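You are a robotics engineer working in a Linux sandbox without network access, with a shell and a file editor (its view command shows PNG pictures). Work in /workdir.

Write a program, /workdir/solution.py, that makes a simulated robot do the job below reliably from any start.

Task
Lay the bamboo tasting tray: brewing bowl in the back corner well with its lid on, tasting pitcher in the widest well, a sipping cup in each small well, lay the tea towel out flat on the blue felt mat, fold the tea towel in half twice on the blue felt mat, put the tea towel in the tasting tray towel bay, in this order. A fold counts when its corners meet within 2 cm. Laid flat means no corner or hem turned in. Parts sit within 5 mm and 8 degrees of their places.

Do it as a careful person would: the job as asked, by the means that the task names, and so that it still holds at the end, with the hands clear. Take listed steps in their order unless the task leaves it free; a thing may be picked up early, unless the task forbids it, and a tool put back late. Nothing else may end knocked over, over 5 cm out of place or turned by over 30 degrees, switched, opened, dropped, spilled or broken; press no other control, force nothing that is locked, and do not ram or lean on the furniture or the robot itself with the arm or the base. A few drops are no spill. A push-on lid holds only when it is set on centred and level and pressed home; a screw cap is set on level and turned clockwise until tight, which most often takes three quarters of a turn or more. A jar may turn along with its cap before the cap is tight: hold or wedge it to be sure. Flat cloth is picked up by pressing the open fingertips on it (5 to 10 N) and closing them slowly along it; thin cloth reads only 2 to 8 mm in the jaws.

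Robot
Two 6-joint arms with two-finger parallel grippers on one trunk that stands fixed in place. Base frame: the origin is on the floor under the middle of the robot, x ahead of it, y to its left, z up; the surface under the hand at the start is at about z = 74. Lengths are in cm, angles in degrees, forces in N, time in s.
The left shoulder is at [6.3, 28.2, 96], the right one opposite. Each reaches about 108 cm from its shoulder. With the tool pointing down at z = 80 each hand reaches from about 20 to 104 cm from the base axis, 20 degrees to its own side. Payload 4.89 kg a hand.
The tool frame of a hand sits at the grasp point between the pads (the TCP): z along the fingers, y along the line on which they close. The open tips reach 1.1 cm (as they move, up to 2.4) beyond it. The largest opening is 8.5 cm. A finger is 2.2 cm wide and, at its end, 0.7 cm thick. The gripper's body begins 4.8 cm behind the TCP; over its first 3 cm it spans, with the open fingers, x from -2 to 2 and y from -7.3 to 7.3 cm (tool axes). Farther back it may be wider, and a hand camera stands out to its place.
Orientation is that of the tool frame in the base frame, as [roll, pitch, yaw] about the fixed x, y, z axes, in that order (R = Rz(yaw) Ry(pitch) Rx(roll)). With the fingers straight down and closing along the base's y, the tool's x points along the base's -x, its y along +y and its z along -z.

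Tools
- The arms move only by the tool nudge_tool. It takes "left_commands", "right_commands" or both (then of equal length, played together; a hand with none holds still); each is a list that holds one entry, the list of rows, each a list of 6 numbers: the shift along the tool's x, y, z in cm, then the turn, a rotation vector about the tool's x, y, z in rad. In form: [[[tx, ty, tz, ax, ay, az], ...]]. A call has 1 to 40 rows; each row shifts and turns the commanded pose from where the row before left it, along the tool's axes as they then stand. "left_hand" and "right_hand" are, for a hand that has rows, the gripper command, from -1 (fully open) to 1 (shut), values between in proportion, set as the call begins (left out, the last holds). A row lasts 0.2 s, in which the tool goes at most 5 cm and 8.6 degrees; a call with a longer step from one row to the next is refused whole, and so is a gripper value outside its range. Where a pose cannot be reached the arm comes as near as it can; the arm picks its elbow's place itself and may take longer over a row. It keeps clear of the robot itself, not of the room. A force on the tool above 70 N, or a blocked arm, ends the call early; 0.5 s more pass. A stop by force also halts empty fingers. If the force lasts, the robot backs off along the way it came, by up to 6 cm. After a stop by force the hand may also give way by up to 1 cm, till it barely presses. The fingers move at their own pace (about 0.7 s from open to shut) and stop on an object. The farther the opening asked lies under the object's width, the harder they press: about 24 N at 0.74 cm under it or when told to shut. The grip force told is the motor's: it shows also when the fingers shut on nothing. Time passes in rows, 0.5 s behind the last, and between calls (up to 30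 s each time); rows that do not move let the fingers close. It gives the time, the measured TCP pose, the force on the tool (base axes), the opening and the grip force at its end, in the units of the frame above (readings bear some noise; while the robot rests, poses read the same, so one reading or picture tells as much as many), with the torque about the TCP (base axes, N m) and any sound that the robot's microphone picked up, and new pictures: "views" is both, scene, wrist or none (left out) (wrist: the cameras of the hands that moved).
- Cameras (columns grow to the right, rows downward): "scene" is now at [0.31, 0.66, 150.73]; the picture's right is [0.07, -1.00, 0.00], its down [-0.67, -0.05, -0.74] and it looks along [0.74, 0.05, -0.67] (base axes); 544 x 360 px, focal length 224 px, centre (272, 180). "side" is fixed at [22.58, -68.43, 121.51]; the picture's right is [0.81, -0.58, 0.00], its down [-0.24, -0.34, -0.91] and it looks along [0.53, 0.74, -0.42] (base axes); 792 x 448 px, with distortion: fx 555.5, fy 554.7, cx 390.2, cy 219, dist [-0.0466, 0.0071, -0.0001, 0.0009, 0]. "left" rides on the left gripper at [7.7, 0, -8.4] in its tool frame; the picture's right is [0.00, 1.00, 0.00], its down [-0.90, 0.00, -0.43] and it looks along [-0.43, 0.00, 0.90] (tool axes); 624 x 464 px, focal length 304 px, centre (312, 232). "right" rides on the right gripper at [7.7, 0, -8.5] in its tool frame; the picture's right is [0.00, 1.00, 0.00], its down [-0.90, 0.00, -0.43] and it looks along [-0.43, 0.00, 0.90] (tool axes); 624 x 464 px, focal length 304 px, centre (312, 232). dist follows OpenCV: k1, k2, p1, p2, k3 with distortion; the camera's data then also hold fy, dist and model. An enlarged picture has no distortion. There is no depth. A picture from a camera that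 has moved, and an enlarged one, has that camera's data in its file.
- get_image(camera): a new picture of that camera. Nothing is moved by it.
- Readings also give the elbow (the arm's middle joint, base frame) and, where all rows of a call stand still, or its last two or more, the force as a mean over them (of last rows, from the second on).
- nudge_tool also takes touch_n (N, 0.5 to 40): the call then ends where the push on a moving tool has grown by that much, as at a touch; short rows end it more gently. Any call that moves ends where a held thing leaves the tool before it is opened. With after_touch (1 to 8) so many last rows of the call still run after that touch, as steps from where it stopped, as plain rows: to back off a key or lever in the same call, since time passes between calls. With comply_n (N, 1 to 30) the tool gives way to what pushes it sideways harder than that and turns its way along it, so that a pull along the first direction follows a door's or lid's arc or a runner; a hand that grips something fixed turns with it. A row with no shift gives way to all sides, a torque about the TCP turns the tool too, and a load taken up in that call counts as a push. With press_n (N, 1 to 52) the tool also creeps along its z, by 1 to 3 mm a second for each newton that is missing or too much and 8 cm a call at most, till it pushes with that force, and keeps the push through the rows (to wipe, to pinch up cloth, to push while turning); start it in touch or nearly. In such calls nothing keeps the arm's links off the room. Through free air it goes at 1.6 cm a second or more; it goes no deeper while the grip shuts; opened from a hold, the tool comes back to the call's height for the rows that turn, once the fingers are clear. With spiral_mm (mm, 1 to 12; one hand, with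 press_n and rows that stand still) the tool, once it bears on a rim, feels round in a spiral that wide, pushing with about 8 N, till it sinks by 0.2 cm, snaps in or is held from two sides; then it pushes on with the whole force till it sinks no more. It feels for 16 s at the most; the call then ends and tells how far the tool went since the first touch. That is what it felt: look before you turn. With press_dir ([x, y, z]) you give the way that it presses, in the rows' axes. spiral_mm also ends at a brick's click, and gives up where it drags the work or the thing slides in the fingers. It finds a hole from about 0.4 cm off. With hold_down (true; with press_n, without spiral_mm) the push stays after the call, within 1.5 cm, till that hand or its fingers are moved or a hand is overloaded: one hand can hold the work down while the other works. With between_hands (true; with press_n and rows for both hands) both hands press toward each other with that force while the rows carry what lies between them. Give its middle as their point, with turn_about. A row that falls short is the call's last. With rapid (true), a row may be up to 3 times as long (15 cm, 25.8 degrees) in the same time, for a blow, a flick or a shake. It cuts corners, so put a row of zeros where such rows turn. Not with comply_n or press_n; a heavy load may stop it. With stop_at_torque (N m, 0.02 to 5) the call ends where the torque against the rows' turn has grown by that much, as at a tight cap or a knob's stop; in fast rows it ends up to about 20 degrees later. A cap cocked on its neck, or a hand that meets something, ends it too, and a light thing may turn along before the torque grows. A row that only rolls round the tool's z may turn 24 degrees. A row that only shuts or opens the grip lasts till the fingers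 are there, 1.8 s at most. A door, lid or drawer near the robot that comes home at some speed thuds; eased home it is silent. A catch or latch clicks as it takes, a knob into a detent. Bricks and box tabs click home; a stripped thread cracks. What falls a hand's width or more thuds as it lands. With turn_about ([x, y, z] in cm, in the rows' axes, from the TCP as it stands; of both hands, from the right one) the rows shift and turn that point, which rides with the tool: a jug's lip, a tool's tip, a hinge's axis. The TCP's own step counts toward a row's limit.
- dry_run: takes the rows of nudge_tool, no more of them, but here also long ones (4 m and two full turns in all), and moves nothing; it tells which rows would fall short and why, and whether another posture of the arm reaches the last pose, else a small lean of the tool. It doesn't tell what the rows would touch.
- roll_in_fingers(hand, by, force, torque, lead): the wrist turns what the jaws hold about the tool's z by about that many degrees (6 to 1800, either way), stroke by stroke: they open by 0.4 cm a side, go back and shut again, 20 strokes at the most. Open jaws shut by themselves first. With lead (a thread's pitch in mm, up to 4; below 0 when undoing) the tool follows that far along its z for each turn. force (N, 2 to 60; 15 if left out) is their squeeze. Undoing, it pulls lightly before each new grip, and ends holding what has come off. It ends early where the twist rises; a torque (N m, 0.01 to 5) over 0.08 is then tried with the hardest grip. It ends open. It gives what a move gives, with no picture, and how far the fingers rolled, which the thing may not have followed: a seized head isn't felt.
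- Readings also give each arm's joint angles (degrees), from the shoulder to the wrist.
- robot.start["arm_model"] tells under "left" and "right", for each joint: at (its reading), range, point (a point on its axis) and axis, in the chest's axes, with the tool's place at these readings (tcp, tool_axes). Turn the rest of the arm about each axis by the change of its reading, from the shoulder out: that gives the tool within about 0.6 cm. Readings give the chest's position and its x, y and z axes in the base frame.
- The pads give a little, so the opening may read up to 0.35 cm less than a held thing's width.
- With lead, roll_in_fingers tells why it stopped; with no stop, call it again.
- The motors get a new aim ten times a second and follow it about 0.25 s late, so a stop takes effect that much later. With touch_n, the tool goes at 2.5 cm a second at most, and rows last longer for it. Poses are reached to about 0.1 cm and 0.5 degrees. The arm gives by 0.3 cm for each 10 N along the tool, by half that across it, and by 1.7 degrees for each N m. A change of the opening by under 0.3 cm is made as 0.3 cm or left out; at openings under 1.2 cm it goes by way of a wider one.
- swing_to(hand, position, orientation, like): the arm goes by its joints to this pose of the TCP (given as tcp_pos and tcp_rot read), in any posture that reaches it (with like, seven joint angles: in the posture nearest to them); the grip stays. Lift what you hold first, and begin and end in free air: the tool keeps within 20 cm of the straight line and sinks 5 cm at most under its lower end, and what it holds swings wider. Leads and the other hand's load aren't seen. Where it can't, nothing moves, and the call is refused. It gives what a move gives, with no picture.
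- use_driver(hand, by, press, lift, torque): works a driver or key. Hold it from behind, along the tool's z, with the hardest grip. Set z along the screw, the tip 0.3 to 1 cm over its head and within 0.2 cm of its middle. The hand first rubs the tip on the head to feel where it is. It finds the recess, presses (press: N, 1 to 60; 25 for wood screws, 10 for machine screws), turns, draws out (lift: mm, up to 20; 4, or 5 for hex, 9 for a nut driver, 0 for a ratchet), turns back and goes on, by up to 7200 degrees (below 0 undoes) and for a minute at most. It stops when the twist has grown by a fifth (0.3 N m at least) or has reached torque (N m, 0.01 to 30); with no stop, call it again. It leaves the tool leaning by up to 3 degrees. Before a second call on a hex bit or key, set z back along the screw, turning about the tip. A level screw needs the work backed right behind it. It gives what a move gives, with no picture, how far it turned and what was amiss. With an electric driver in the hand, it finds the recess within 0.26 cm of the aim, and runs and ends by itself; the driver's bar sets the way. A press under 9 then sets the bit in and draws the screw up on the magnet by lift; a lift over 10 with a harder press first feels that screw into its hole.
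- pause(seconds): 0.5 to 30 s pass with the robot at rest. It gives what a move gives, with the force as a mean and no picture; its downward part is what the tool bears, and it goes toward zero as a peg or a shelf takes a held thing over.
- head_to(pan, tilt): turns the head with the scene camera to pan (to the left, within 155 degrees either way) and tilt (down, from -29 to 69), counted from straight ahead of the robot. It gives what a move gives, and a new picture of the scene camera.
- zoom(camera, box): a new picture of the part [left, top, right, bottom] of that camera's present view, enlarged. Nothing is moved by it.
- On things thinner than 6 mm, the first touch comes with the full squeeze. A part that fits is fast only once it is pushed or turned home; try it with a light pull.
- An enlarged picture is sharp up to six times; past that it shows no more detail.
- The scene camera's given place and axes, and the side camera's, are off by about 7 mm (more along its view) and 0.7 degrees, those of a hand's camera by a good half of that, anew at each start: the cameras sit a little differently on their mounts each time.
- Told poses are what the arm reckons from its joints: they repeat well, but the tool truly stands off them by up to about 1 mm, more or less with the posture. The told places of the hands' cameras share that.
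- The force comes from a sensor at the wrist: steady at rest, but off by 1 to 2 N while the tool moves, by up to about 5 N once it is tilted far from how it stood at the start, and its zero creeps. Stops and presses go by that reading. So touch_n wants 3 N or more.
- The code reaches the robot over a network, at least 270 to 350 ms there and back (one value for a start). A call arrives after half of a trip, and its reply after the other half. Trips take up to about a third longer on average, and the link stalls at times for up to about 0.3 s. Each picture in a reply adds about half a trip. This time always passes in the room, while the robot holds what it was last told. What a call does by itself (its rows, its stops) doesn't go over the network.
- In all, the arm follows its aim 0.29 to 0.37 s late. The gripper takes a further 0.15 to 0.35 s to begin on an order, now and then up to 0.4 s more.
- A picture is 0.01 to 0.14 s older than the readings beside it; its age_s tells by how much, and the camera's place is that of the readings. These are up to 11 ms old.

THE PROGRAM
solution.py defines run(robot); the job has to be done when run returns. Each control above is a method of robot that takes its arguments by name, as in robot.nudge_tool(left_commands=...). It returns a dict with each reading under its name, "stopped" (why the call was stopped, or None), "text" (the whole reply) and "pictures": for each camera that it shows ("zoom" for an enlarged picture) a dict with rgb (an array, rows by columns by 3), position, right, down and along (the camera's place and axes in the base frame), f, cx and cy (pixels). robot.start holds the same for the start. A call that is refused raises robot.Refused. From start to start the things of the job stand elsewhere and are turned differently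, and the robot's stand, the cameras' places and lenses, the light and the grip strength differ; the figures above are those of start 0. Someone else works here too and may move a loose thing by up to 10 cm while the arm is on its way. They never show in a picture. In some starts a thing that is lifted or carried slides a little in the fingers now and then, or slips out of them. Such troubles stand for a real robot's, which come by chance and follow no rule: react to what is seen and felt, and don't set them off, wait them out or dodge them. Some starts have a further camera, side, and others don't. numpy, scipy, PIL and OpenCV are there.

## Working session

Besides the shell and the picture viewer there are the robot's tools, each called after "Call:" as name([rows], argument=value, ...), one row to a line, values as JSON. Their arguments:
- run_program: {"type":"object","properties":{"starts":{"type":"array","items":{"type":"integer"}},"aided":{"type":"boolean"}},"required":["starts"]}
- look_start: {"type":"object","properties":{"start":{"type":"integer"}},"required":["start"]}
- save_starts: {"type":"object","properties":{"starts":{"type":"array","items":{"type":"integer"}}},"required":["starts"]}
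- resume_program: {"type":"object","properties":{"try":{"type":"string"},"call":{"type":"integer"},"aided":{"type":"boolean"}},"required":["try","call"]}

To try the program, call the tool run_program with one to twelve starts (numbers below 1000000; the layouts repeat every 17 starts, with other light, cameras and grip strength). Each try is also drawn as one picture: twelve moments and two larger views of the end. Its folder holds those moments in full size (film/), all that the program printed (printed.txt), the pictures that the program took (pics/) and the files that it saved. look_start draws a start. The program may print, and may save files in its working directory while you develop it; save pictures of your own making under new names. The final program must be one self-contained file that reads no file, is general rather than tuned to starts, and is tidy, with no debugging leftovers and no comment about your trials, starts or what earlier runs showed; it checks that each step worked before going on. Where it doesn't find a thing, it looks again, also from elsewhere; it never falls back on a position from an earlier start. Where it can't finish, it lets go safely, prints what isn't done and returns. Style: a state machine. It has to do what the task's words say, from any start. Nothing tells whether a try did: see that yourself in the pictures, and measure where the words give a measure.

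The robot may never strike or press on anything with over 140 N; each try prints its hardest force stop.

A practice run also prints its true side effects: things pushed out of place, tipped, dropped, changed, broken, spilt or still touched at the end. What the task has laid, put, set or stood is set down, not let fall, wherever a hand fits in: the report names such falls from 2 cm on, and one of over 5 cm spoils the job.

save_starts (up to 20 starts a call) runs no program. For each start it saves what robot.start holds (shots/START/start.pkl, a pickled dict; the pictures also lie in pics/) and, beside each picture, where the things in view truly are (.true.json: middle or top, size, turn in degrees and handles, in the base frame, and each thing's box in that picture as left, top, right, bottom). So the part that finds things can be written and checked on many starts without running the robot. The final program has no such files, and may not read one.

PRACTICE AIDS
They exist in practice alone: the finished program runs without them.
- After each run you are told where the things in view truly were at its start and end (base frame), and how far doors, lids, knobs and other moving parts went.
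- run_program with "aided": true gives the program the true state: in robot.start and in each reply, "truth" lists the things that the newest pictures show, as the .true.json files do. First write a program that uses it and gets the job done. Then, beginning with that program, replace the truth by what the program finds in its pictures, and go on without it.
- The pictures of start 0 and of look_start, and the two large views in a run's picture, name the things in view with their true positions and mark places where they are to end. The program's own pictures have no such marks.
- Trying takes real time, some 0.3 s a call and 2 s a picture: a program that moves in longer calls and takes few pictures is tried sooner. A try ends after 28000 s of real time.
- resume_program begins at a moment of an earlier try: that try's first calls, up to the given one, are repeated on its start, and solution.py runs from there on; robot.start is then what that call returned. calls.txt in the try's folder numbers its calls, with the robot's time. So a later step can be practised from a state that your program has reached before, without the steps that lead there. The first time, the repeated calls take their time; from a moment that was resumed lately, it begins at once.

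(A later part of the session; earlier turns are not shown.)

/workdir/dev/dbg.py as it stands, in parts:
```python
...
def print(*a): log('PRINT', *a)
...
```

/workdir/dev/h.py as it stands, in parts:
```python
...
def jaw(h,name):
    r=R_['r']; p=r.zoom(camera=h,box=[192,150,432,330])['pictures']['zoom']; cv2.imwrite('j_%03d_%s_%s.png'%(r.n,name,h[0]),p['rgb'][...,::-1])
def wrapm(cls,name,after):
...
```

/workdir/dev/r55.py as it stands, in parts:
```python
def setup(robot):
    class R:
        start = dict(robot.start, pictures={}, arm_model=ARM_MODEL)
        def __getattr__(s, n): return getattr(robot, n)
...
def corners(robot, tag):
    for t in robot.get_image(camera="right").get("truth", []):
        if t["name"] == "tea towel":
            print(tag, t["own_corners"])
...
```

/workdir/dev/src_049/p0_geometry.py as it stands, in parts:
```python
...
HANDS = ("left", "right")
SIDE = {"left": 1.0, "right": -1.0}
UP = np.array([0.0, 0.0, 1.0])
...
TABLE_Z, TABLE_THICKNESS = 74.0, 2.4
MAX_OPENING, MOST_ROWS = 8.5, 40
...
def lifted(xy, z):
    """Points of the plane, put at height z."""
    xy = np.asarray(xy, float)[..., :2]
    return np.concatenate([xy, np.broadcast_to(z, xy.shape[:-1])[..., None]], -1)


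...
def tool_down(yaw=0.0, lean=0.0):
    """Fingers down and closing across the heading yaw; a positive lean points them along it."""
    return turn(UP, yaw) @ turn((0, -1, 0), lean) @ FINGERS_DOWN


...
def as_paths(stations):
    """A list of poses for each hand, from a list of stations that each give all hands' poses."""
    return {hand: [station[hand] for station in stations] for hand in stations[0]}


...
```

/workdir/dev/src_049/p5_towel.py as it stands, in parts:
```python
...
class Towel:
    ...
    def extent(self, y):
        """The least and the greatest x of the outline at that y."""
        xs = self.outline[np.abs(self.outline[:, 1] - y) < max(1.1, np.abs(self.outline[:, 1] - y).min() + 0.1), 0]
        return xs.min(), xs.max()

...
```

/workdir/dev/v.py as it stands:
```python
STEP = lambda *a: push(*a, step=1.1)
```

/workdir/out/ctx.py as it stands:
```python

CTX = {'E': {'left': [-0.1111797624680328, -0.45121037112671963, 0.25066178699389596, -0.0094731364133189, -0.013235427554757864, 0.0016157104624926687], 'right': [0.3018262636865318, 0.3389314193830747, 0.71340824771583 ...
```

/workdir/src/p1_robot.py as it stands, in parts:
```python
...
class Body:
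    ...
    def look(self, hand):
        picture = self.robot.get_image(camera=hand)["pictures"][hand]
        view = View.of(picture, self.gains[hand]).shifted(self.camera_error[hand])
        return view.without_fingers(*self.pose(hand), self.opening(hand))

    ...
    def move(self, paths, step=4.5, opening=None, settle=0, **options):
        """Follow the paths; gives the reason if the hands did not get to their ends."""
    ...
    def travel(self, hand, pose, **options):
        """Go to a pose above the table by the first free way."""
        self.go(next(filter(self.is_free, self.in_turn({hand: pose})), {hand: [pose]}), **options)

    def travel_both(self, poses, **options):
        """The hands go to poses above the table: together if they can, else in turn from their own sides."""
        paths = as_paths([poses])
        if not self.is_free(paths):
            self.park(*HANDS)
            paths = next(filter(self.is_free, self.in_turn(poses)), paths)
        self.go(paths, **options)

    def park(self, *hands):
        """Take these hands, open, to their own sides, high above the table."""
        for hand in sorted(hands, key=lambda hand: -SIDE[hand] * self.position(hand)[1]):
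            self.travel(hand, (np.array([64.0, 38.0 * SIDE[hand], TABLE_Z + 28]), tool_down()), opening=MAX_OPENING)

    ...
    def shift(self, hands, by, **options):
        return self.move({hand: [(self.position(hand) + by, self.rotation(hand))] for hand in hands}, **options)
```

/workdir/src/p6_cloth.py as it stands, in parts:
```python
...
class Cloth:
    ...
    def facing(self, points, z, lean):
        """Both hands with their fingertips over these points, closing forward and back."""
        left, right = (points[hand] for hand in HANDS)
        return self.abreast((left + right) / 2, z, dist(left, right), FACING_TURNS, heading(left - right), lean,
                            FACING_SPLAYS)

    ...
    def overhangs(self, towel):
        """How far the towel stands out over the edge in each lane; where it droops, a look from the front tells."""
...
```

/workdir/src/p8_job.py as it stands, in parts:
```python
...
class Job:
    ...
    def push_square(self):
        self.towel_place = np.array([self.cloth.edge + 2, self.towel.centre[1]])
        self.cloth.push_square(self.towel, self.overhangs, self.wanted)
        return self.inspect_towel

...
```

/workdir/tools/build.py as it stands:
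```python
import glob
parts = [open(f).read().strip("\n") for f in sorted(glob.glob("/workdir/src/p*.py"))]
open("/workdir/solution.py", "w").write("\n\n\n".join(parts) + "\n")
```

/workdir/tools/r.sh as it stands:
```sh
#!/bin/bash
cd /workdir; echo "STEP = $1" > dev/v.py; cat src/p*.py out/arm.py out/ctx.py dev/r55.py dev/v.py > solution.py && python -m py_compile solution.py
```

```bash
cd /workdir; ls runs/057_start158 runs/057_start158/film runs/057_start158/pics; cat runs/057_start158/printed.txt; cat runs/057_start158/calls.txt | cut -c1-250 | tail -22; echo; cat runs/059_start158/calls.txt | cut -c1-250 | tail -18
```

```text
runs/057_start158:
calls.txt
film
film.png
pics
printed.txt
solution.py

runs/057_start158/film:
00_511s.png
01_511s.png
02_511s.png
03_511s.png
04_511s.png
05_511s.png
06_533s.png
07_533s.png
08_533s.png
09_533s.png
10_533s.png
11_533s.png

runs/057_start158/pics:
302_right.json
302_right.png
304_left.json
304_left.png
305_right.json
305_right.png
306_right.json
306_right.png
313_left.json
313_left.png
314_right.json
314_right.png
315_right.json
315_right.png
before [[66.3, -11.5, 75.1], [66.8, -11.5, 74.8], [66.5, -11.6, 74.5], [67.2, -11.7, 75.2]]
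after [[60.0, -12.5, 74.3], [60.6, -12.4, 74.3], [60.7, -12.5, 74.1], [58.7, -11.8, 74.1]]
{'left': np.float64(-1.0965617617316852), 'right': np.float64(-0.3658461100555357)} [10.4376545  14.63845348]
250 498.6 s nudge_tool
251 498.8 s get_image
252 501.0 s nudge_tool
253 501.3 s get_image
254 503.4 s nudge_tool
255 503.7 s get_image
256 510.8 s nudge_tool
257 511.2 s get_image
258 511.6 s get_image
259 513.1 s nudge_tool
260 513.4 s get_image
261 513.9 s get_image
262 514.6 s get_image
263 517.0 s nudge_tool
264 518.5 s nudge_tool
265 520.1 s nudge_tool
266 526.2 s nudge_tool
267 528.6 s nudge_tool
268 531.0 s nudge_tool
269 531.4 s get_image
270 531.8 s get_image
271 532.6 s get_image

257 511.2 s get_image
258 511.6 s get_image
259 513.1 s nudge_tool
260 513.5 s get_image
261 513.9 s get_image
262 514.7 s get_image
263 517.1 s nudge_tool
264 518.7 s nudge_tool
265 520.3 s nudge_tool
266 526.3 s nudge_tool
267 528.7 s nudge_tool
268 531.1 s nudge_tool
269 531.5 s get_image
270 531.9 s get_image
271 532.7 s get_image
272 535.0 s nudge_tool
273 535.3 s get_image
274 535.8 s get_image
```

```bash
cd /workdir && python - <<'EOF'
import cv2,glob,numpy as np
rows=[]
for r in ('057','059'):
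    fs=sorted(glob.glob(f'runs/{r}_start158/pics/*.png'))
    print(fs)
    ims=[cv2.resize(cv2.imread(f),(468,348),interpolation=cv2.INTER_AREA) for f in (fs[1],fs[2],fs[4],fs[5])]
    rows.append(np.hstack(ims))
cv2.imwrite('out/m.png',np.vstack(rows))
EOF
```

```text
['runs/057_start158/pics/302_right.png', 'runs/057_start158/pics/304_left.png', 'runs/057_start158/pics/305_right.png', 'runs/057_start158/pics/306_right.png', 'runs/057_start158/pics/313_left.png', 'runs/057_start158/pics/314_right.png', 'runs/057_start158/pics/315_right.png']
['runs/059_start158/pics/302_right.png', 'runs/059_start158/pics/304_left.png', 'runs/059_start158/pics/305_right.png', 'runs/059_start158/pics/306_right.png', 'runs/059_start158/pics/313_left.png', 'runs/059_start158/pics/314_right.png', 'runs/059_start158/pics/315_right.png', 'runs/059_start158/pics/317_left.png', 'runs/059_start158/pics/318_right.png']
```

View /workdir/out/m.png

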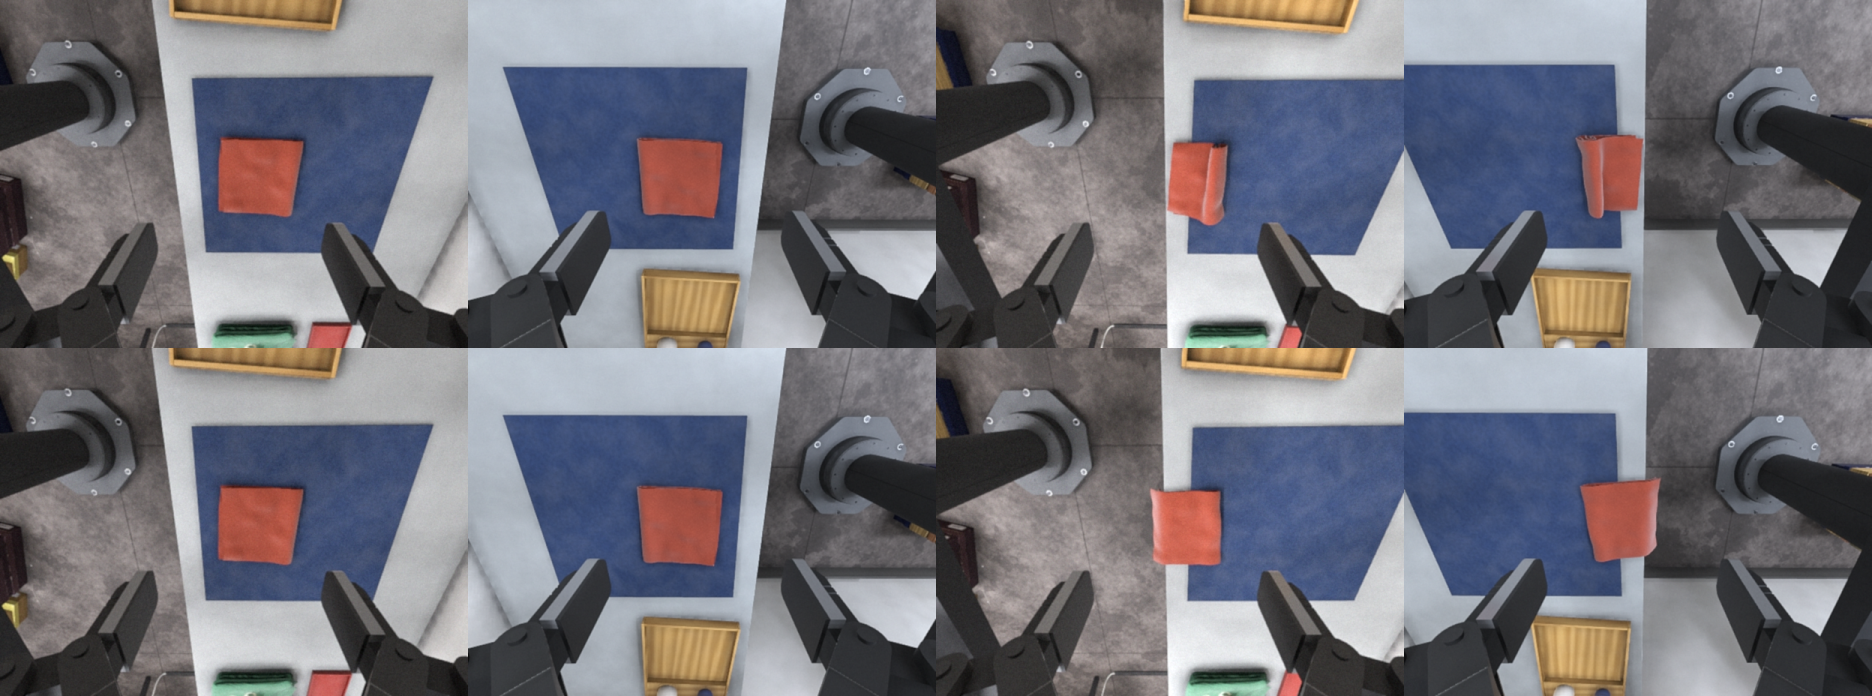

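```bash
cd /workdir && cat src/p6_cloth.py; grep -n "def is_folded" -A14 src/p5_towel.py
```

```text
# ---------------------------------------------------------------- handling the towel

PINCH_FORCE = 7.0
# A pinch from above creases the cloth and catches only its top layer. Where that matters, the towel is brought
# to stand out over the table's edge, and the fingers clamp it flat from the side.
CLAMP_LEANS, CLAMP_MARGIN = (-75, -70, -65, -60, -54), 2.3
FACING_TURNS = {"left": 180, "right": 0}
FACING_SPLAYS = {"left": 14, "right": 14}


def by_tips(tips, rotation, opening=0.0):
    """The tool's pose that puts the fingertips at a point."""
    return tips - tip_reach(opening) * rotation[:, 2], rotation


def upward(rotation):
    """The way from the lower finger to the upper one."""
    return rotation[:, 1] * np.sign(rotation[2, 1])


@dataclass
class Pinch:
    """Where a hand takes the cloth: the middle between the open fingertips, and the tool's pose."""
    point: np.ndarray
    pose: tuple
    opening: float


class Cloth:
    """Looking at the towel, taking hold of it, carrying it and letting go of it."""

    def __init__(self, body, mat, edge):
        self.body, self.mat, self.edge = body, mat, edge
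        self.misses = self.shakes = 0

    def tips(self, hand):
        position, rotation = self.body.pose(hand)
        return position + tip_reach(self.body.opening(hand)) * rotation[:, 2]

    def reaching(self, hand, tips, rotation):
        """The pose with shut fingertips at a point, leaning away from the arm's base as far as it has to."""
        arm = self.body.arm[hand]
        axis = np.cross(lifted(tips - arm.base, 0.0), UP)
        poses = (by_tips(tips, turn(axis, lean) @ rotation) for lean in range(0, 50, 2))
        return next((pose for pose in poses if arm.solve(*pose)["spare"] > 1.2), by_tips(tips, rotation))

    def abreast(self, middle, z, span, turns, line=90.0, lean=0.0, splays=None):
        """Both hands at a height over the mat, on a line of that heading from the right hand to the left one.

        They close across the line, lean about it, and splay apart along it to leave room for the wrists.
        """
        along, splays = direction(line), splays or dict.fromkeys(HANDS, 2 * max(14.5 - span, 0.0))
        return {hand: self.reaching(hand, lifted(middle + SIDE[hand] * span / 2 * along, MAT_Z + z),
                                    turn(lifted(along, 0.0), lean) @ tool_down(line + turns[hand], splays[hand]))
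                for hand in HANDS}

    def facing(self, points, z, lean):
        """Both hands with their fingertips over these points, closing forward and back."""
        left, right = (points[hand] for hand in HANDS)
        return self.abreast((left + right) / 2, z, dist(left, right), FACING_TURNS, heading(left - right), lean,
                            FACING_SPLAYS)

    def views_from(self, middle, z, lean=0.0):
        self.body.travel_both(self.abreast(middle, z, 22.0, FACING_TURNS, lean=lean), opening=MAX_OPENING, settle=1)
        return {hand: self.body.look(hand) for hand in HANDS}

    def look(self, near):
        """The towel as both hands see it from either side of a place."""
        views = self.views_from(np.array([min(near[0], self.mat.centre[0]) - 2, near[1]]), 26.6)
        return Towel(list(views.values()), near)

    # ---- pinching

    def pinch(self, hand, point, yaw, opening, best_lean=0):
        """Open fingertips on the cloth, closing across the heading yaw and leaning as needed; None if out of reach."""
        arm, z = self.body.arm[hand], MAT_Z if self.mat.outside(point) < 1 else TABLE_Z
        if point[0] < self.edge + 0.8:
            return None
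        for lean in sorted(range(-36, 37, 2), key=lambda lean: abs(lean - best_lean)):
            rotation = tool_down(yaw, lean)
            pose = by_tips(lifted(point, z + 1.1 * abs(rotation[2, 0])), rotation, opening)
            if min(arm.leeway(*raised(pose, by)) for by in (-0.5, 5.0)) > 0 and arm.solve(*pose)["spare"] > 0.7:
                return Pinch(point, pose, opening)
        return None

    def pinch_on_rim(self, hand, towel, point, normal, yaw, opening, inset, best_lean=0):
        """A pinch on the towel's outline; after a miss it takes more of the cloth."""
        rim, more = towel.rim(point, normal), 0.4 * (self.misses % 4)
        if rim is None:
            return None
        return self.pinch(hand, rim - (inset + more) * normal, yaw, opening + 1.5 * more, best_lean)

    def take(self, towel, pinches):
        """See that the cloth still lies there, press the open fingertips on it and close them along it."""
        body, hands = self.body, list(pinches)
        if None in pinches.values():
            raise Trouble("the towel is out of reach")
        body.travel_both({hand: raised(pinch.pose, 5.0) for hand, pinch in pinches.items()},
                         opening=pinches[hands[0]].opening)
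        if any(towel.has_moved(body.look(hand), pinch.point) for hand, pinch in pinches.items()):
            raise Trouble("the towel is no longer where it was")
        body.move({hand: [raised(pinch.pose, 0.5)] for hand, pinch in pinches.items()}, step=0.5, touch_n=4)
        for _ in range(3):
            body.hold(hands, rows=4, press_n=PINCH_FORCE)
            if all(body.force(hand)[2] > PINCH_FORCE / 2 for hand in hands):
                break
        body.hold(hands, rows=2, opening=0.0, press_n=PINCH_FORCE)
        body.shift(hands, 0.6 * UP, step=0.4)
        for hand in hands:
            if self.holds(hand) and body.squeeze(hand) < 12:
                body.hold([hand], opening=body.opening(hand) + 0.35)
                body.hold([hand], rows=2, opening=0.0)
        self.misses = 0 if all(self.holds(hand) for hand in hands) else self.misses + 1
        if self.misses:
            raise Trouble("the fingers did not catch the towel")

    # ---- clamping at the table's edge

    def lanes(self, towel):
        """The y at which each hand is to take the towel's near end."""
        return {hand: towel.flank(hand, self.edge - 1) - SIDE[hand] * CLAMP_MARGIN for hand in HANDS}

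    def overhangs(self, towel):
        """How far the towel stands out over the edge in each lane; where it droops, a look from the front tells."""
        lanes = self.lanes(towel)
        overhangs = {hand: self.edge - towel.extent(y)[0] for hand, y in lanes.items()}
        if max(overhangs.values()) > 0:
            views = self.views_from(np.array([self.edge - 16, np.mean(list(lanes.values()))]), 22.0, -25.0)
            for hand, view in views.items():
                patch = Patch((self.edge - 6, lanes[hand]), (6.0, 0.5), 0.1)
                red = patch.seen(view, view.coloured(RED), TABLE_Z).mean(1).sum() * patch.step
                overhangs[hand] = red if red > 0.2 else min(overhangs[hand], 0.0)
        return overhangs

    def clamp(self, towel, overhangs, layers):
        """Scoop the overhanging end up from under the table, and shut the fingers on so many layers."""
        body, lanes = self.body, self.lanes(towel)
        opening = np.clip(2 * max(overhangs.values()) - 0.8, 6.0, MAX_OPENING)
        places = [(-4.8, 0.0), (-3.8, 1.8 - opening), (0.8, 1.8 - opening), (0.6, -TABLE_THICKNESS - 0.9),
                  (-0.55, -TABLE_THICKNESS - 0.3), (-0.55, 0.9)]

        def lower_tips(x, z, lean):
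            points = {hand: np.array([self.edge + x, y]) for hand, y in lanes.items()}
            poses = {}
            for hand, (position, rotation) in self.facing(points, TABLE_Z - MAT_Z + z, lean).items():
                middle = position + tip_reach(0.0) * rotation[:, 2] + opening / 2 * upward(rotation)
                poses[hand] = by_tips(middle, rotation, opening)
            return poses

        body.travel_both(lower_tips(-4.6, 10.0, -37), opening=opening)
        ways = ([lower_tips(x, z, lean) for x, z in places] for lean in CLAMP_LEANS)
        way = next((way for way in ways if body.allows(as_paths(way))), None)
        if way is None:
            raise Trouble("the hands cannot get under the towel")
        body.go(as_paths(way[:2]), step=3.0)
        body.move(as_paths(way[2:]), step=1.0, touch_n=8)
        body.hold(HANDS, rows=2, opening=0.0)
        if min(body.opening(hand) for hand in HANDS) < 0.07 * layers:
            self.release(HANDS, opening)
            raise Trouble("the fingers did not catch all layers")

    def draw_back(self, towel):
        """Pin the overhanging towel under the shut fingertips and slide it back onto the mat."""
        body, points = self.body, {}
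        for hand in HANDS:
            y = towel.centre[1] + 3.5 * SIDE[hand]
            points[hand] = np.array([np.clip(towel.extent(y)[1] - 3, self.edge + 2, self.edge + 6.5), y])
        body.travel_both(self.facing(points, 4.0, 0.0), opening=0.0, settle=2)
        body.move(as_paths([self.facing(points, -0.4, 0.0)]), step=0.5, touch_n=3)
        body.shift(HANDS, np.array([14.0, 0.0, 0.0]), step=0.5, press_n=3)
        body.shift(HANDS, 6 * UP, step=1.5)

    def held_at(self, x, z, lean):
        """Both hands at that distance from the table's edge, each straight ahead of where it is."""
        return self.facing({hand: np.array([self.edge + x, self.tips(hand)[1]]) for hand in HANDS}, z, lean)

    # ---- holding

    def span(self):
        return dist(self.tips("left")[:2], self.tips("right")[:2])

    def holds(self, hand):
        return 0.05 < self.body.opening(hand) < 2.5 and self.body.squeeze(hand) > 1.5

    def carry(self, stations, step=2.2, settle=1):
        self.body.go(as_paths(stations), step=step, settle=settle)
        if not all(self.holds(hand) for hand in stations[0]):
            raise Trouble("the towel has left the fingers")

    def release(self, hands, opening):
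        """Open the fingers and draw them off the cloth: backward where they lie flat, else along themselves."""
        body, paths = self.body, {}
        body.hold(hands, rows=2, opening=opening)
        for hand in hands:
            position, rotation = body.pose(hand)
            back = -rotation[:, 2]
            ways = [(3, 0), (3, 5)]
            if back[2] < 0.7:
                back, ways = np.array([-1.0, 0.0, 0.0]), [(4.4, 0.5), (5.4, 3), (5.4, 9)]
            paths[hand] = [(position + far * back + high * UP, rotation) for far, high in ways]
        body.move(paths, step=1.2)

    def lift_upper_fingers(self, by):
        """Part the level jaws further, while the lower fingers stay where they are."""
        body = self.body
        body.move({hand: [(body.position(hand) + by / 2 * upward(body.rotation(hand)), body.rotation(hand))]
                   for hand in HANDS}, step=0.6, settle=1, opening=body.opening("left") + by)

    def put_down(self):
        """Lay a hanging towel on the mat, however it is held, and let go of it."""
        body = self.body
        holding = [hand for hand in HANDS if self.holds(hand)]
        height = max([self.tips(hand)[2] - MAT_Z for hand in holding], default=0.0)
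        if height > 5:
            between = (self.tips("left") - self.tips("right"))[:2]
            line = heading(between)
            turns = {hand: 180 * (body.rotation(hand)[:2, 0] @ between > 0) for hand in HANDS}
            paths = as_paths([self.abreast(self.mat.centre + (x, 0), z, np.linalg.norm(between), turns, line)
                              for x, z in ((height / 4, height), (-height / 4, 2.0))])
            if len(holding) == 1 and np.linalg.norm(between) > 32 or not body.is_free(paths):
                paths = {hand: [by_tips(lifted(self.mat.centre + (x, 0), MAT_Z + z), body.rotation(hand))
                                for x, z in ((0, height), (-height / 4, 3.0))] for hand in holding[:1]}
            body.move(paths, step=2.2)
        if holding:
            self.release(HANDS if height < 5 else holding, 4.0)


# ---------------------------------------------------------------- spreading the towel

HEM_OPENING, HEM_INSET = 3.6, 0.8
# A free corner that gets between the fingers rolls up, so they keep farther from it than from a folded tip.
CORNER_MARGIN, TIP_MARGIN = 2.8, 1.6
# On a towel that already lies open, they also keep clear of the creases that the last lift has left.
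OPEN_MARGIN = 4.2
HANG_HEIGHT, TIP_HANG_HEIGHT, LAY_LEAN = 31.0, 42.0, 20.0
# On a short hem, a tip that scores less is a fold with the corner tucked under it; the wrist turns to swing that out.
SHORT_HEM, FREE_CORNER_SCORE, SWING = 24.5, 0.5, 30.0


class Spreading(Cloth):
    """The towel is lifted by the two ends of a hem, hangs out and is drawn over the mat."""

    def lift_stations(self, pinches, turns):
        left, right = (pinches[hand].point for hand in HANDS)
        middle, span, line = (left + right) / 2, dist(left, right) - 0.5, heading(left - right)
        return [self.abreast(middle + share * (self.mat.centre - middle), 6 + (HANG_HEIGHT - 6) * share, span, turns,
                             line + share * wrap(90 - line)) for share in np.linspace(0, 1, 5)]

    def lay_stations(self, span, turns, swung):
        """The hanging towel touches down beyond the mat's middle and is drawn out towards the robot."""
        return [*(self.abreast(self.mat.centre + (x, 0), z, span, swung)
                  for x, z in ((22, HANG_HEIGHT), (22, 29), (17, 23), (-10.5, 5))),
                self.abreast(self.mat.centre + (-14.2, 0), 1.4, span, turns, lean=LAY_LEAN)]

    def plan_lift(self, towel):
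        """The best hem to lift the towel by, as each hand's pinch and its turns against the hem; None if none does.

        Turning the towel over leaves its creases standing up, which matters the more, the flatter it lies.
        """
        most, best = 0.0, None
        flip_worth, margin = (0.25, OPEN_MARGIN) if towel.area > 0.8 * TOWEL_SIZE.prod() else (0.6, CORNER_MARGIN)
        for merit, first, second in towel.hems():
            short = dist(first.point, second.point) < SHORT_HEM
            tucked = {"left": short and first.score < min(second.score, FREE_CORNER_SCORE),
                      "right": short and second.score < min(first.score, FREE_CORNER_SCORE)}
            margins = [TIP_MARGIN if tucked[hand] else margin for hand in HANDS]
            ends = [(first.point + margins[0] * first.onward, outward(first.onward), heading(first.onward)),
                    (second.point + margins[1] * second.back, -outward(second.back), heading(second.back))]
            for flipped, halves in product((False, True), product((0, 180), repeat=2)):
                worth = merit * (flip_worth if flipped else 1.0) * 0.97 ** (sum(halves) / 180)
                if worth <= most:
                    continue
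                pinches = {hand: self.pinch_on_rim(hand, towel, point, normal, yaw + half, HEM_OPENING, HEM_INSET)
                           for hand, (point, normal, yaw), half in zip(HANDS, ends[::-1] if flipped else ends, halves)}
                if None in pinches.values():
                    continue
                turns = {"left": 180 + halves[0], "right": halves[1]}
                swung = {hand: turns[hand] - SIDE[hand] * SWING * (tucked[hand] and not flipped) for hand in HANDS}
                poses = {hand: pinch.pose for hand, pinch in pinches.items()}
                stations = [poses, *self.lift_stations(pinches, turns), *self.lay_stations(26.0, turns, swung)]
                above = {hand: raised(pose, 5.0) for hand, pose in poses.items()}
                if self.body.is_free(as_paths(stations), above) and self.body.allows(as_paths([above, poses])):
                    most, best = worth, (pinches, turns, swung)
        return best

    def pull(self):
        """How hard the towel draws the hands together."""
        self.body.hold(HANDS, rows=3)
        return (self.body.force("right") - self.body.force("left"))[1] / 2

    def stretch(self, turns):
        """Part the hands till the hem between them is just taut; gives their distance."""
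        span, slack = self.span(), self.pull()
        while span < 31:
            span += 1.0
            self.carry([self.abreast(self.mat.centre, HANG_HEIGHT, span, turns)], step=0.4, settle=0)
            pull = self.pull() - slack
            if pull > 0.9:
                return span - pull / 2.2
        return span

    def pat(self, points):
        """Press the shut fingertips on the creases at these points."""
        body = self.body
        body.travel_both(self.facing(points, 3.5, 0.0), opening=0.0, settle=2)
        body.move(as_paths([self.facing(points, 0.0, 0.0)]), step=0.5, touch_n=6)
        body.hold(HANDS, rows=3, press_n=10)
        body.shift(HANDS, 5 * UP, step=1.5)

    def spread(self, towel, pinches, turns, swung):
        self.take(towel, pinches)
        self.carry(self.lift_stations(pinches, turns), step=2.5)
        stations = self.lay_stations(self.stretch(turns), turns, swung)
        self.carry(stations[:1], settle=10)
        self.carry(stations[1:])
        creases = {hand: self.tips(hand)[:2] for hand in HANDS}
        self.release(HANDS, 5.5)
        self.pat(creases)

    def shake_out(self, towel):
        """Lift the towel by the top layer at one tip till it hangs free, and draw it slantwise over the mat."""
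        body = self.body
        body.park(*HANDS)
        tips = np.roll(sorted(towel.corners, key=lambda corner: corner.point.sum()), -self.shakes)
        self.shakes += 1
        for corner, hand, half in product(tips, HANDS[::-1], (0, 180)):
            inward = unit(corner.onward + corner.back)
            point = np.maximum(corner.point + 3.2 * inward, (self.edge + 2.6, -np.inf))
            pinch = self.pinch(hand, point, heading(inward) + half, 4.2 + 0.6 * (self.misses % 4))
            if pinch is None:
                continue
            places = [(point - self.mat.centre, 5), ((0, 0), TIP_HANG_HEIGHT),
                      ((20, 20 * SIDE[hand]), TIP_HANG_HEIGHT), ((-13, -12 * SIDE[hand]), 5),
                      ((-15, -14 * SIDE[hand]), 1.6)]
            stations = [{hand: self.reaching(hand, lifted(self.mat.centre + place, MAT_Z + z),
                                             tool_down(heading(inward) + half))} for place, z in places]
            if body.is_free(as_paths(stations), start={hand: pinch.pose}):
                self.take(towel, {hand: pinch})
                self.carry(stations[:3], settle=10)
                self.carry(stations[3:])
                return self.release([hand], 5.5)
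        raise Trouble("no way to take the towel")
128:    def is_folded(self, size, slack=0.0):
129-        """Whether it fills a rectangle of that size: layers that are out of line make it larger and ragged."""
130-        excess = self.box.size - size
131-        return (excess.max() < 1.3 + slack and excess.min() > -5.5
132-                and self.area > (0.87 - 0.1 * slack) * self.box.size.prod())
133-
134-    def near_corners(self):
135-        """The two corners of the end that points to the robot."""
136-        end = self.outline[self.outline[:, 0] < self.outline[:, 0].min() + 6]
137-        return {hand: end[np.argmax(SIDE[hand] * end[:, 1] - end[:, 0])] for hand in HANDS}
138-
139-    def flank(self, hand, x):
140-        """Where the line of the towel's left or right side crosses that x."""
141-        xs = self.outline[:, 0]
142-        start = max(xs.min() + 2, x + 3)
```

```bash
cd /workdir && cat >> dev/r55.py <<'EOF'
def sideshot(c, towel, tag):
    b = c.body
    b.park("left")
    b.travel("right", (lifted(towel.centre + (0, -16), TABLE_Z + 7), tool_down(90, -55)), opening=MAX_OPENING, settle=1)
    cv2.imwrite("s_%s.png" % tag, b.robot.get_image(camera="right")["pictures"]["right"]["rgb"][..., ::-1])
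def smooth(c, towel, z=0.9, lean=0.0, beyond=5.0, apart=4.2):
    ys = {hand: towel.centre[1] + apart * SIDE[hand] for hand in HANDS}
    def at(end, x, z):
        return c.facing({hand: np.array([towel.extent(y)[end] + x, y]) for hand, y in ys.items()}, z, lean)
    c.body.travel_both(at(0, 2.0, 5.0), opening=0.0)
    print(c.body.move(as_paths([at(0, 2.0, z), at(1, beyond, z)]), step=0.6))
    c.body.shift(HANDS, 6 * UP, step=1.5)
def report(c, robot, tag, near):
    towel = c.look(near); corners(robot, tag)
    print(towel.box.size, towel.box.yaw, towel.centre)
    return towel
def recover(c, towel, overhangs, wanted, how=smooth):
    robot = c.body.robot
    c.push_square(towel, overhangs, wanted)
    towel = report(c, robot, "pushed", np.array([62.0, towel.centre[1]]))
    try:
        sideshot(c, towel, "hump")
    except Trouble as t:
        print(t)
    how(c, towel)
    towel = report(c, robot, "smoothed", towel.centre)
    try:
        sideshot(c, towel, "smooth")
    except Trouble as t:
        print(t)
    c.push_square(towel, c.overhangs(towel), wanted)
EOF
grep -n "def tool_down" -A8 src/p*.py; tools/r.sh "recover"
```

```text
src/p0_geometry.py:75:def tool_down(yaw=0.0, lean=0.0):
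src/p0_geometry.py-76-    """Fingers down and closing across the heading yaw; a positive lean points them along it."""
src/p0_geometry.py-77-    return turn(UP, yaw) @ turn((0, -1, 0), lean) @ FINGERS_DOWN
src/p0_geometry.py-78-
src/p0_geometry.py-79-
src/p0_geometry.py-80-def raised(pose, by):
src/p0_geometry.py-81-    return pose[0] + by * UP, pose[1]
src/p0_geometry.py-82-
src/p0_geometry.py-83-
```

```bash
cd /workdir && sed -i 's/(lifted(towel.centre + (0, -16), TABLE_Z + 7), tool_down(90, -55))/(lifted(towel.centre + (0, -15), TABLE_Z + 8), tool_down(-90, -65))/' dev/r55.py && tools/r.sh "recover"
```

```text
(no output)
```

Call:
resume_program(try="052_start158", call=258, aided=true)

```text
start 158: the program ran to its end; ended at 604 s after 41 calls; force stops 0; side effects: none; picture: runs/061_start158/film.png
truly, at the start (base frame, cm): bamboo tasting tray middle [73.3, 36.4, 75.1], turned -94.0 degrees; brewing bowl middle [97.3, 47.7, 76.4], turned 16.0 degrees; tasting pitcher middle [94.0, 28.0, 76.4], turned 0.0 degrees; sipping cup middle [91.6, 17.1, 75.4], turned 4.0 degrees; sipping cup middle [100.4, 19.0, 75.4], turned 5.0 degrees; brewing bowl lid middle [97.5, 35.9, 75.3], turned 3.0 degrees; tea towel middle [77.4, -31.9, 75.4], its own corners [[80.0, -33.5, 74.1], [85.5, -37.3, 74.1], [72.6, -39.1, 74.1], [66.9, -22.2, 74.7]], 37% lying open; blue felt mat top [81.0, -5.5, 74.4], turned -90.0 degrees; tasting tray towel bay top [72.8, 29.6, 74.6], turned -94.0 degrees
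truly, at the end (base frame, cm): bamboo tasting tray middle [73.3, 36.4, 75.1], turned -94.0 degrees; brewing bowl middle [79.2, 49.6, 77.7], turned 31.0 degrees; tasting pitcher middle [78.7, 42.9, 77.7], turned -4.0 degrees; sipping cup middle [69.2, 50.4, 76.7], turned 4.0 degrees; sipping cup middle [68.8, 43.6, 76.7], turned 81.0 degrees; brewing bowl lid middle [79.1, 49.6, 80.8], turned 18.0 degrees; tea towel middle [65.0, -4.8, 74.9], its own corners [[57.3, -9.1, 74.5], [56.6, -10.4, 74.1], [56.6, -10.6, 73.6], [61.8, -12.4, 74.3]], 26% lying open; blue felt mat top [81.0, -5.5, 74.4], turned -90.0 degrees; tasting tray towel bay top [72.8, 29.6, 74.6], turned -94.0 degrees
before [[66.3, -11.5, 75.1], [66.8, -11.5, 74.8], [66.5, -11.6, 74.5], [67.2, -11.7, 75.2]]
pushed [[55.9, -12.8, 72.5], [56.5, -12.8, 72.5], [56.6, -12.9, 72.2], [56.2, -12.9, 73.5]]
[12.81378269 14.96647072] 1.5075163841247559 [62.53678224 -5.49780887]
None
smoothed [[59.4, -9.1, 74.6], [58.5, -10.4, 74.3], [58.4, -10.6, 74.1], [64.1, -12.4, 74.5]]
[16.72807312 15.29808807] -8.94061279296875 [66.97524484 -4.62988923]
after [[57.3, -9.1, 74.5], [56.6, -10.4, 74.1], [56.6, -10.6, 73.6], [61.8, -12.4, 74.3]]
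{'left': 0.0, 'right': np.float32(2.1238637)} [15.38408375 15.16809654]
```

```bash
cd /workdir; python tools/build.py; cat tools/stages.py; cat runs/052_start158/printed.txt; cat src/p5_towel.py
```

```text
import sys,glob,os; sys.path.insert(0,'/workdir/tools')
from towelpics import looks
import cv2,numpy as np
# stages.py RUN [starts]: one row per start, all overhead looks of the right camera
rows=[]
for d in sorted(glob.glob(f'/workdir/runs/{sys.argv[1]}_start*')):
    if sys.argv[2:] and d.split('start')[1] not in sys.argv[2:]: continue
    ims=[]
    for f in looks(d)[1:]:
        im=cv2.imread(f); hsv=cv2.cvtColor(im,cv2.COLOR_BGR2HSV)
        m=(((hsv[...,0]<10)|(hsv[...,0]>172))&(hsv[...,1]>90)&(hsv[...,2]>60)).astype(np.uint8)
        n,l,s,c=cv2.connectedComponentsWithStats(m); k=1+np.argmax(s[1:,4]); x,y,w,hh=s[k,:4]; h=max(w,hh)//2+8; x+=w//2; y+=hh//2
        im=cv2.copyMakeBorder(im,h,h,h,h,cv2.BORDER_CONSTANT); ims.append(cv2.resize(im[y:y+2*h,x:x+2*h],(112,112),interpolation=cv2.INTER_AREA))
    ims=(ims+[ims[0]*0]*8)[:8]; r=np.hstack(ims); cv2.putText(r,d.split('start')[1],(2,12),0,.45,(0,255,255)); rows.append(r)
if len(rows)%2: rows.append(rows[0]*0)
cv2.imwrite('/workdir/out/m.png',np.hstack([np.vstack(rows[:len(rows)//2]),np.vstack(rows[len(rows)//2:])]))
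stow_square: the fingers did not catch all layers
stow_square: the fingers did not catch all layers
stow_square: the fingers did not catch all layers
Done.

# ---------------------------------------------------------------- seeing the towel

TOWEL_SIZE = np.array([27.4, 29.6])
CLOTH_Z = MAT_Z + 0.15


@dataclass
class Corner:
    """A tip of the towel's outline, the two ways along the outline, and how likely it is a free corner."""
    point: np.ndarray
    onward: np.ndarray
    back: np.ndarray
    score: float
    index: int


def outward(onward):
    """The normal that points out of an anticlockwise outline."""
    return np.array([onward[1], -onward[0]])


def red_blot(patch, views, z, near):
    """The towel-coloured stretch of the patch that lies nearest to a place, and where each view is clear."""
    clear = np.array([patch.seen(view, view.clear, z) > 0.99 for view in views])
    red = np.array([patch.seen(view, view.coloured(RED), z) > 0.5 for view in views])
    mask = ndimage.binary_closing((red | ~clear).all(0) & clear.any(0), iterations=2)
    labels, count = ndimage.label(ndimage.binary_opening(ndimage.binary_fill_holes(mask), iterations=2))
    blots = [blot for blot in (labels == k + 1 for k in range(count))
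             if blot.sum() * patch.step ** 2 > 80 and dist(patch.points[blot].mean(0), near) < 42]
    if not blots:
        raise Lost("the towel is not to be seen")
    return min(blots, key=lambda blot: dist(patch.points[blot].mean(0), near)), clear


class Towel:
    """The towel's anticlockwise outline, from pictures taken from above."""
    STEP = 0.25

    def __init__(self, views, near, z=CLOTH_Z):
        self.patch = patch = Patch(near, 36.0, 0.12)
        self.mask, clear = red_blot(patch, views, z, near)
        self.area = self.mask.sum() * patch.step ** 2
        self.centre = patch.points[self.mask].mean(0)
        unseen = ~ndimage.binary_erosion(clear.any(0))
        self.whole = (ndimage.binary_dilation(self.mask, iterations=4) & unseen).sum() < 30
        inner = ndimage.binary_erosion(self.mask, iterations=3)
        self.shades = [np.where(seen & inner, np.log(patch.seen(view, view.rgb, z).mean(-1) + 0.02), np.nan)
                       for view, seen in zip(views, clear)]
        contours, _ = cv2.findContours(self.mask.T.astype(np.uint8), cv2.RETR_EXTERNAL, cv2.CHAIN_APPROX_NONE)
        loop = ndimage.gaussian_filter1d(patch.place(max(contours, key=len)[:, 0]), 1.5, axis=0, mode="wrap")
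        if cv2.contourArea(loop.astype(np.float32), oriented=True) < 0:
            loop = loop[::-1]
        way = np.r_[0, np.cumsum(np.linalg.norm(np.roll(loop, -1, 0) - loop, axis=1))]
        self.outline = np.column_stack([np.interp(np.arange(0, way[-1], self.STEP), way[:-1], part, period=way[-1])
                                        for part in loop.T])
        self.box = Rect.around(self.outline)

    def rim(self, point, normal):
        """The point, moved along the normal onto the outline close to it; None if there is none."""
        offsets = self.outline - point
        beyond = offsets @ normal
        close = (np.abs(offsets @ outward(normal)) < 1.1) & (np.abs(beyond) < 3.5)
        return point + np.percentile(beyond[close], 80) * normal if close.any() else None

    @cached_property
    def corners(self):
        """The outline's tips."""
        points = self.outline @ (1, 1j)
        bend = np.angle((np.roll(points, -8) - points) / (points - np.roll(points, 8)), deg=True)
        tips = np.nonzero((bend > 30) & (bend == ndimage.maximum_filter1d(bend, 17, mode="wrap")))[0]
        return [self.corner(tip) for tip in tips]

    def corner(self, index):
        """Judge a tip: a free corner is square, sharp, straight and evenly lit."""
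        points = np.roll(self.outline @ (1, 1j), -index)
        arms, middles, wobble = [], [], 0.0
        for arm in (points[3:20], points[-3:-20:-1]):
            along = np.polyfit(np.arange(len(arm)), arm, 1)[0]
            arms.append(along / abs(along))
            middles.append(arm.mean())
            wobble += ((arm - arm.mean()) / arms[-1]).imag.std()
        angle = np.angle(arms[1] / arms[0], deg=True) % 360
        meet = middles[0] + arms[0] * ((middles[1] - middles[0]) / arms[1]).imag / (arms[0] / arms[1]).imag
        blunt = abs(meet - points[0])
        point, onward, back = (np.array([v.real, v.imag]) for v in (meet if blunt < 0.6 else points[0], *arms))
        close = np.linalg.norm(self.patch.points - point, axis=-1) < 5
        shades = [shade[close & np.isfinite(shade)] for shade in self.shades]
        uneven = max([np.ptp(np.percentile(shade, (2, 98))) for shade in shades if len(shade) > 20], default=1.0)
        score = np.exp(-((angle - 90) / 25) ** 2 - (wobble / 0.3) ** 2 - (blunt / 1.2) ** 2 - (uneven / 0.5) ** 2)
        return Corner(point, onward, back, score, index)

    def hems(self):
        """Pairs of tips in anticlockwise order, each with the likelihood that they are the ends of one hem."""
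        pairs = []
        for first, second in permutations(self.corners, 2):
            span = dist(first.point, second.point)
            way = np.roll(self.outline, -first.index, 0)[:(second.index - first.index) % len(self.outline)]
            if 11 < span < TOWEL_SIZE[1] + 1.5 and len(way) < len(self.outline) / 2:
                bow = np.abs((way - first.point) @ outward(unit(second.point - first.point))).mean()
                shape = (max(TOWEL_SIZE[0] - span, 0) / 9) ** 2 + (bow / 2) ** 2
                pairs.append(((first.score + 0.08) * (second.score + 0.08) * np.exp(-shape), first, second))
        return sorted(pairs, key=lambda pair: -pair[0])

    @cached_property
    def quad(self):
        """The outline's points that lie farthest into the corners of its box, anticlockwise from the far right."""
        return np.array([self.outline[np.argmax(self.box.local(self.outline) @ signs)]
                         for signs in ((1, -1), (1, 1), (-1, 1), (-1, -1))])

    @cached_property
    def dent(self):
        """How far the outline falls back, at a side or a corner, from the rectangle that its sides follow."""
        def rect(p):
            return Rect(p[:2], p[2], p[3:])

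        guess = np.r_[self.box.centre, self.box.yaw, self.box.size]
        box = rect(least_squares(lambda p: rect(p).outside(self.outline), guess, loss="cauchy", f_scale=0.15).x)
        at_corners = [np.linalg.norm(self.outline - box.at(*box.size / 2 * signs), axis=1).min()
                      for signs in product((-1, 1), repeat=2)]
        return max(-box.outside(self.outline).min(), *at_corners)

    def is_flat(self, lifts):
        """Whether it shows its whole area, with no corner or hem turned in; each lift leaves a little more crease."""
        creased = np.clip(lifts - 1, 0, 4)
        return self.area > (0.95 - 0.008 * creased) * TOWEL_SIZE.prod() and self.dent < 1.95 + 0.12 * creased

    def is_folded(self, size, slack=0.0):
        """Whether it fills a rectangle of that size: layers that are out of line make it larger and ragged."""
        excess = self.box.size - size
        return (excess.max() < 1.3 + slack and excess.min() > -5.5
                and self.area > (0.87 - 0.1 * slack) * self.box.size.prod())

    def near_corners(self):
        """The two corners of the end that points to the robot."""
        end = self.outline[self.outline[:, 0] < self.outline[:, 0].min() + 6]
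        return {hand: end[np.argmax(SIDE[hand] * end[:, 1] - end[:, 0])] for hand in HANDS}

    def flank(self, hand, x):
        """Where the line of the towel's left or right side crosses that x."""
        xs = self.outline[:, 0]
        start = max(xs.min() + 2, x + 3)
        stop = np.clip(xs.max() - 2.5, start + 1, start + 6)
        slices = [self.outline[np.argsort(np.abs(xs - at))[:6]] for at in np.linspace(start, stop, 7)]
        points = np.array([part[np.argmax(SIDE[hand] * part[:, 1])] for part in slices])
        return np.polyval(np.polyfit(*points.T, 1), x)

    def extent(self, y):
        """The least and the greatest x of the outline at that y."""
        xs = self.outline[np.abs(self.outline[:, 1] - y) < max(1.1, np.abs(self.outline[:, 1] - y).min() + 0.1), 0]
        return xs.min(), xs.max()

    def has_moved(self, view, point):
        """Whether a newer picture shows the outline near a point elsewhere."""
        patch = self.patch
        band = ndimage.binary_dilation(self.mask, iterations=20) & ~ndimage.binary_erosion(self.mask, iterations=4)
        close = np.linalg.norm(patch.points - point, axis=-1) < 7
        where = close & ~band & (patch.seen(view, view.clear, CLOTH_Z) > 0.99)
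        red = patch.seen(view, view.coloured(RED), CLOTH_Z) > 0.5
        return any(part.sum() > 300 and (red != self.mask)[part].mean() > 0.3
                   for part in (where & self.mask, where & ~self.mask))
```

```bash
cd /workdir && cat tools/towelpics.py; cat out/mkctx.py; sed -n 1,60p dev/data.py; sed -n 100,130p src/p1_robot.py; sed -n 157,190p src/p1_robot.py
```

```text
import sys,glob,json,re,numpy as np
# lists the overhead look pairs (right camera) of a try
def looks(d):
    out=[]
    for f in sorted(glob.glob(d+'/pics/*_right.json')):
        j=json.load(open(f)); p=j['position']
        if p[2]>106 and int(f.split('/')[-1][:3])>120 and abs(j['along'][0])<0.2: out.append(f[:-5]+'.png')
    return out
if __name__=='__main__':
    for d in sorted(glob.glob(f'/workdir/runs/{sys.argv[1]}_start*')):
        L=looks(d); print(L[int(sys.argv[2])])
import sys; sys.path.insert(0,'/workdir/out')
from t50 import *
run=sys.argv[1]; E={}; G={}
for h in L.HANDS:
    nums=picnums(run,h)[1:6]; E[h],mat=L.calibrate([runview(L,run,n) for n in nums],np.array([81.,-5.5]))
    G[h]=L.white_balance(loadpic(f'/workdir/runs/{run}/pics/000_{h}.json')['rgb'])
open('/workdir/out/ctx.py','w').write('\nCTX = '+repr(dict(E={h:E[h].tolist() for h in E},G={h:np.array(G[h],float).tolist() for h in G},mat=(mat.centre.tolist(),float(mat.yaw),mat.size.tolist())))+'\n')
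import pickle, json, glob, sys, cv2, numpy as np
sys.path.insert(0,'/workdir')
def lib():
    ns={}
    src=''.join(open(f).read() for f in sorted(glob.glob('/workdir/src/p*.py')))
    open('/workdir/out/lib_.py','w').write(src)
    sys.path.insert(0,'/workdir/out')
    import importlib, lib_
    return importlib.reload(lib_)
def views(s, run='010'):
    d=pickle.load(open(f'/workdir/runs/{run}_start{s}/views.pkl','rb'))
    for k in d: d[k]['rgb']=cv2.imdecode(d[k]['rgb'],1)
    return d
def truth(s):
    T=[]
    seen=set()
    for f in sorted(glob.glob(f'/workdir/shots/{s}/pics/*.true.json')):
        for t in json.load(open(f))['things']:
            k=(t['name'],tuple(t.get('centre',t.get('top'))))
            if k not in seen: seen.add(k); T.append(t)
    return T
def start(s): return pickle.load(open(f'/workdir/shots/{s}/start.pkl','rb'))
def save(f,rgb): cv2.imwrite('/workdir/out/'+f, rgb[...,::-1] if rgb.ndim==3 else rgb)
def grid(ims,cols):
    H=max(i.shape[0] for i in ims); W=max(i.shape[1] for i in ims)
    ims=[cv2.copyMakeBorder(i if i.ndim==3 else np.dstack([i]*3),0,H-i.shape[0],0,W-i.shape[1],0) for i in ims]
    while len(ims)%cols: ims.append(ims[0]*0)
    return np.vstack([np.hstack(ims[i:i+cols]) for i in range(0,len(ims),cols)])
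S=[0,1,3,10,11,12]
def mk(L,s,d,k,err=np.zeros(6)):
    hand='right' if k[0]=='r' else 'left'
    g=L.white_balance(start(s)['pictures'][hand]['rgb'])
    return L.View.of(d[k],g).shifted(err).without_fingers(*d[k]['tool'])
def errs(): return pickle.load(open('/workdir/out/E.pkl','rb'))
def u8(a): return np.clip(a*255,0,255).astype(np.uint8)

def runpic(run, n):
    f=glob.glob(f'/workdir/runs/{run}/pics/{n:03d}_*.json')
    f=[x for x in f if 'true' not in x][0] if isinstance(n,int) else None
    return loadpic(f)
def loadpic(f):
    d=json.load(open(f)); d['rgb']=cv2.imread(f[:-5]+'.png')[...,::-1]; d['name']=f.split('_')[-1][:-5]
    return d
def tool_of(p):
    T=np.array([[0,1,0],[-.9025,0,-.4307],[-.4307,0,.9025]]).T
    C=np.column_stack([p['right'],p['down'],p['along']])
    from scipy.spatial.transform import Rotation
    R=Rotation.from_matrix(C@T.T).as_matrix()
    return np.array(p['position'])-R@[7.7,0,-8.45],R
def runview(L, run, n, err=np.zeros(6), opening=8.5):
    p=runpic(run,n); g=L.white_balance(loadpic(f"/workdir/runs/{run}/pics/000_{p['name']}.json")['rgb'])
    v=L.View.of(p,g).shifted(err)
    return v.without_fingers(*tool_of(p),opening) if p['name'] in('left','right') else v
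def picnums(run,name): return sorted(int(f.split('/')[-1][:3]) for f in glob.glob(f'/workdir/runs/{run}/pics/*_{name}.png'))
    def of(cls, picture, gains):
        axes = np.column_stack([picture["right"], picture["down"], picture["along"]])
        rgb = (picture["rgb"] * gains / 255).astype(np.float32)
        return cls(rgb, np.array(picture["position"], float), Rotation.from_matrix(axes).as_matrix(),
                   picture["f"], np.array([picture["cx"], picture["cy"]]), np.ones(rgb.shape[:2], np.float32))

    def without(self, points):
        """The same picture with the body that these points span marked as hiding what lies behind it."""
        hull = cv2.convexHull(np.clip(self.project(points), -9999, 9999).astype(np.int32))
        return replace(self, clear=cv2.fillConvexPoly(self.clear.copy(), hull, 0.0))

    def without_fingers(self, position, rotation, opening=MAX_OPENING):
        tip, pad, view = tip_reach(opening), opening / 2, self
        boxes = [((-2.0, 2.0), (-7.6, 7.6), (-6.5, -4.7))]
        for side in (-1, 1):
            boxes.append(((-1.35, 1.35), (side * (pad - 0.2), side * (pad + 1.0)), (-3.5, tip + 0.25)))
            boxes.append(((-1.7, 1.7), (side * (pad - 0.5), side * (pad + 3.3)), (-5.0, tip - 4.1)))
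        for box in boxes:
            view = view.without(position + np.array(list(product(*box))) @ rotation.T)
        return view

    @cached_property
    def hsv(self):
        return cv2.cvtColor(cv2.GaussianBlur(self.rgb, (0, 0), 0.8), cv2.COLOR_RGB2HSV)

    def coloured(self, colour):
        """1 where the picture shows that colour, else 0."""
        hue, spread, saturation = colour
        return ((np.abs(wrap(self.hsv[..., 0] - hue)) < spread) & (self.hsv[..., 1] > saturation)
                & (self.hsv[..., 2] > 0.07)).astype(np.float32)

    def __init__(self, robot):
        self.robot = robot
        self.state = robot.start
        self.arm = {hand: Arm(robot.start, hand) for hand in HANDS}
        self.camera_error = {hand: np.zeros(6) for hand in HANDS}
        self.gains = {name: white_balance(picture["rgb"]) for name, picture in robot.start["pictures"].items()}
        self.walls = np.full(2, np.inf)

    def position(self, hand):
        return np.array(self.state[hand + "_tcp_pos"], float)

    def rotation(self, hand):
        return Rotation.from_euler("xyz", self.state[hand + "_tcp_rot"], degrees=True).as_matrix()

    def pose(self, hand):
        return self.position(hand), self.rotation(hand)

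    def opening(self, hand):
        return self.state[hand + "_grip_width"]

    def squeeze(self, hand):
        return self.state[hand + "_finger_force"]

    def force(self, hand):
        return np.array(self.state.get(hand + "_mean force", self.state[hand + "_ft_force"]), float)

    def look(self, hand):
        picture = self.robot.get_image(camera=hand)["pictures"][hand]
        view = View.of(picture, self.gains[hand]).shifted(self.camera_error[hand])
        return view.without_fingers(*self.pose(hand), self.opening(hand))

    def overview(self, pan=0):
        return View.of(self.robot.head_to(pan=pan, tilt=45)["pictures"]["scene"], self.gains["scene"])
```

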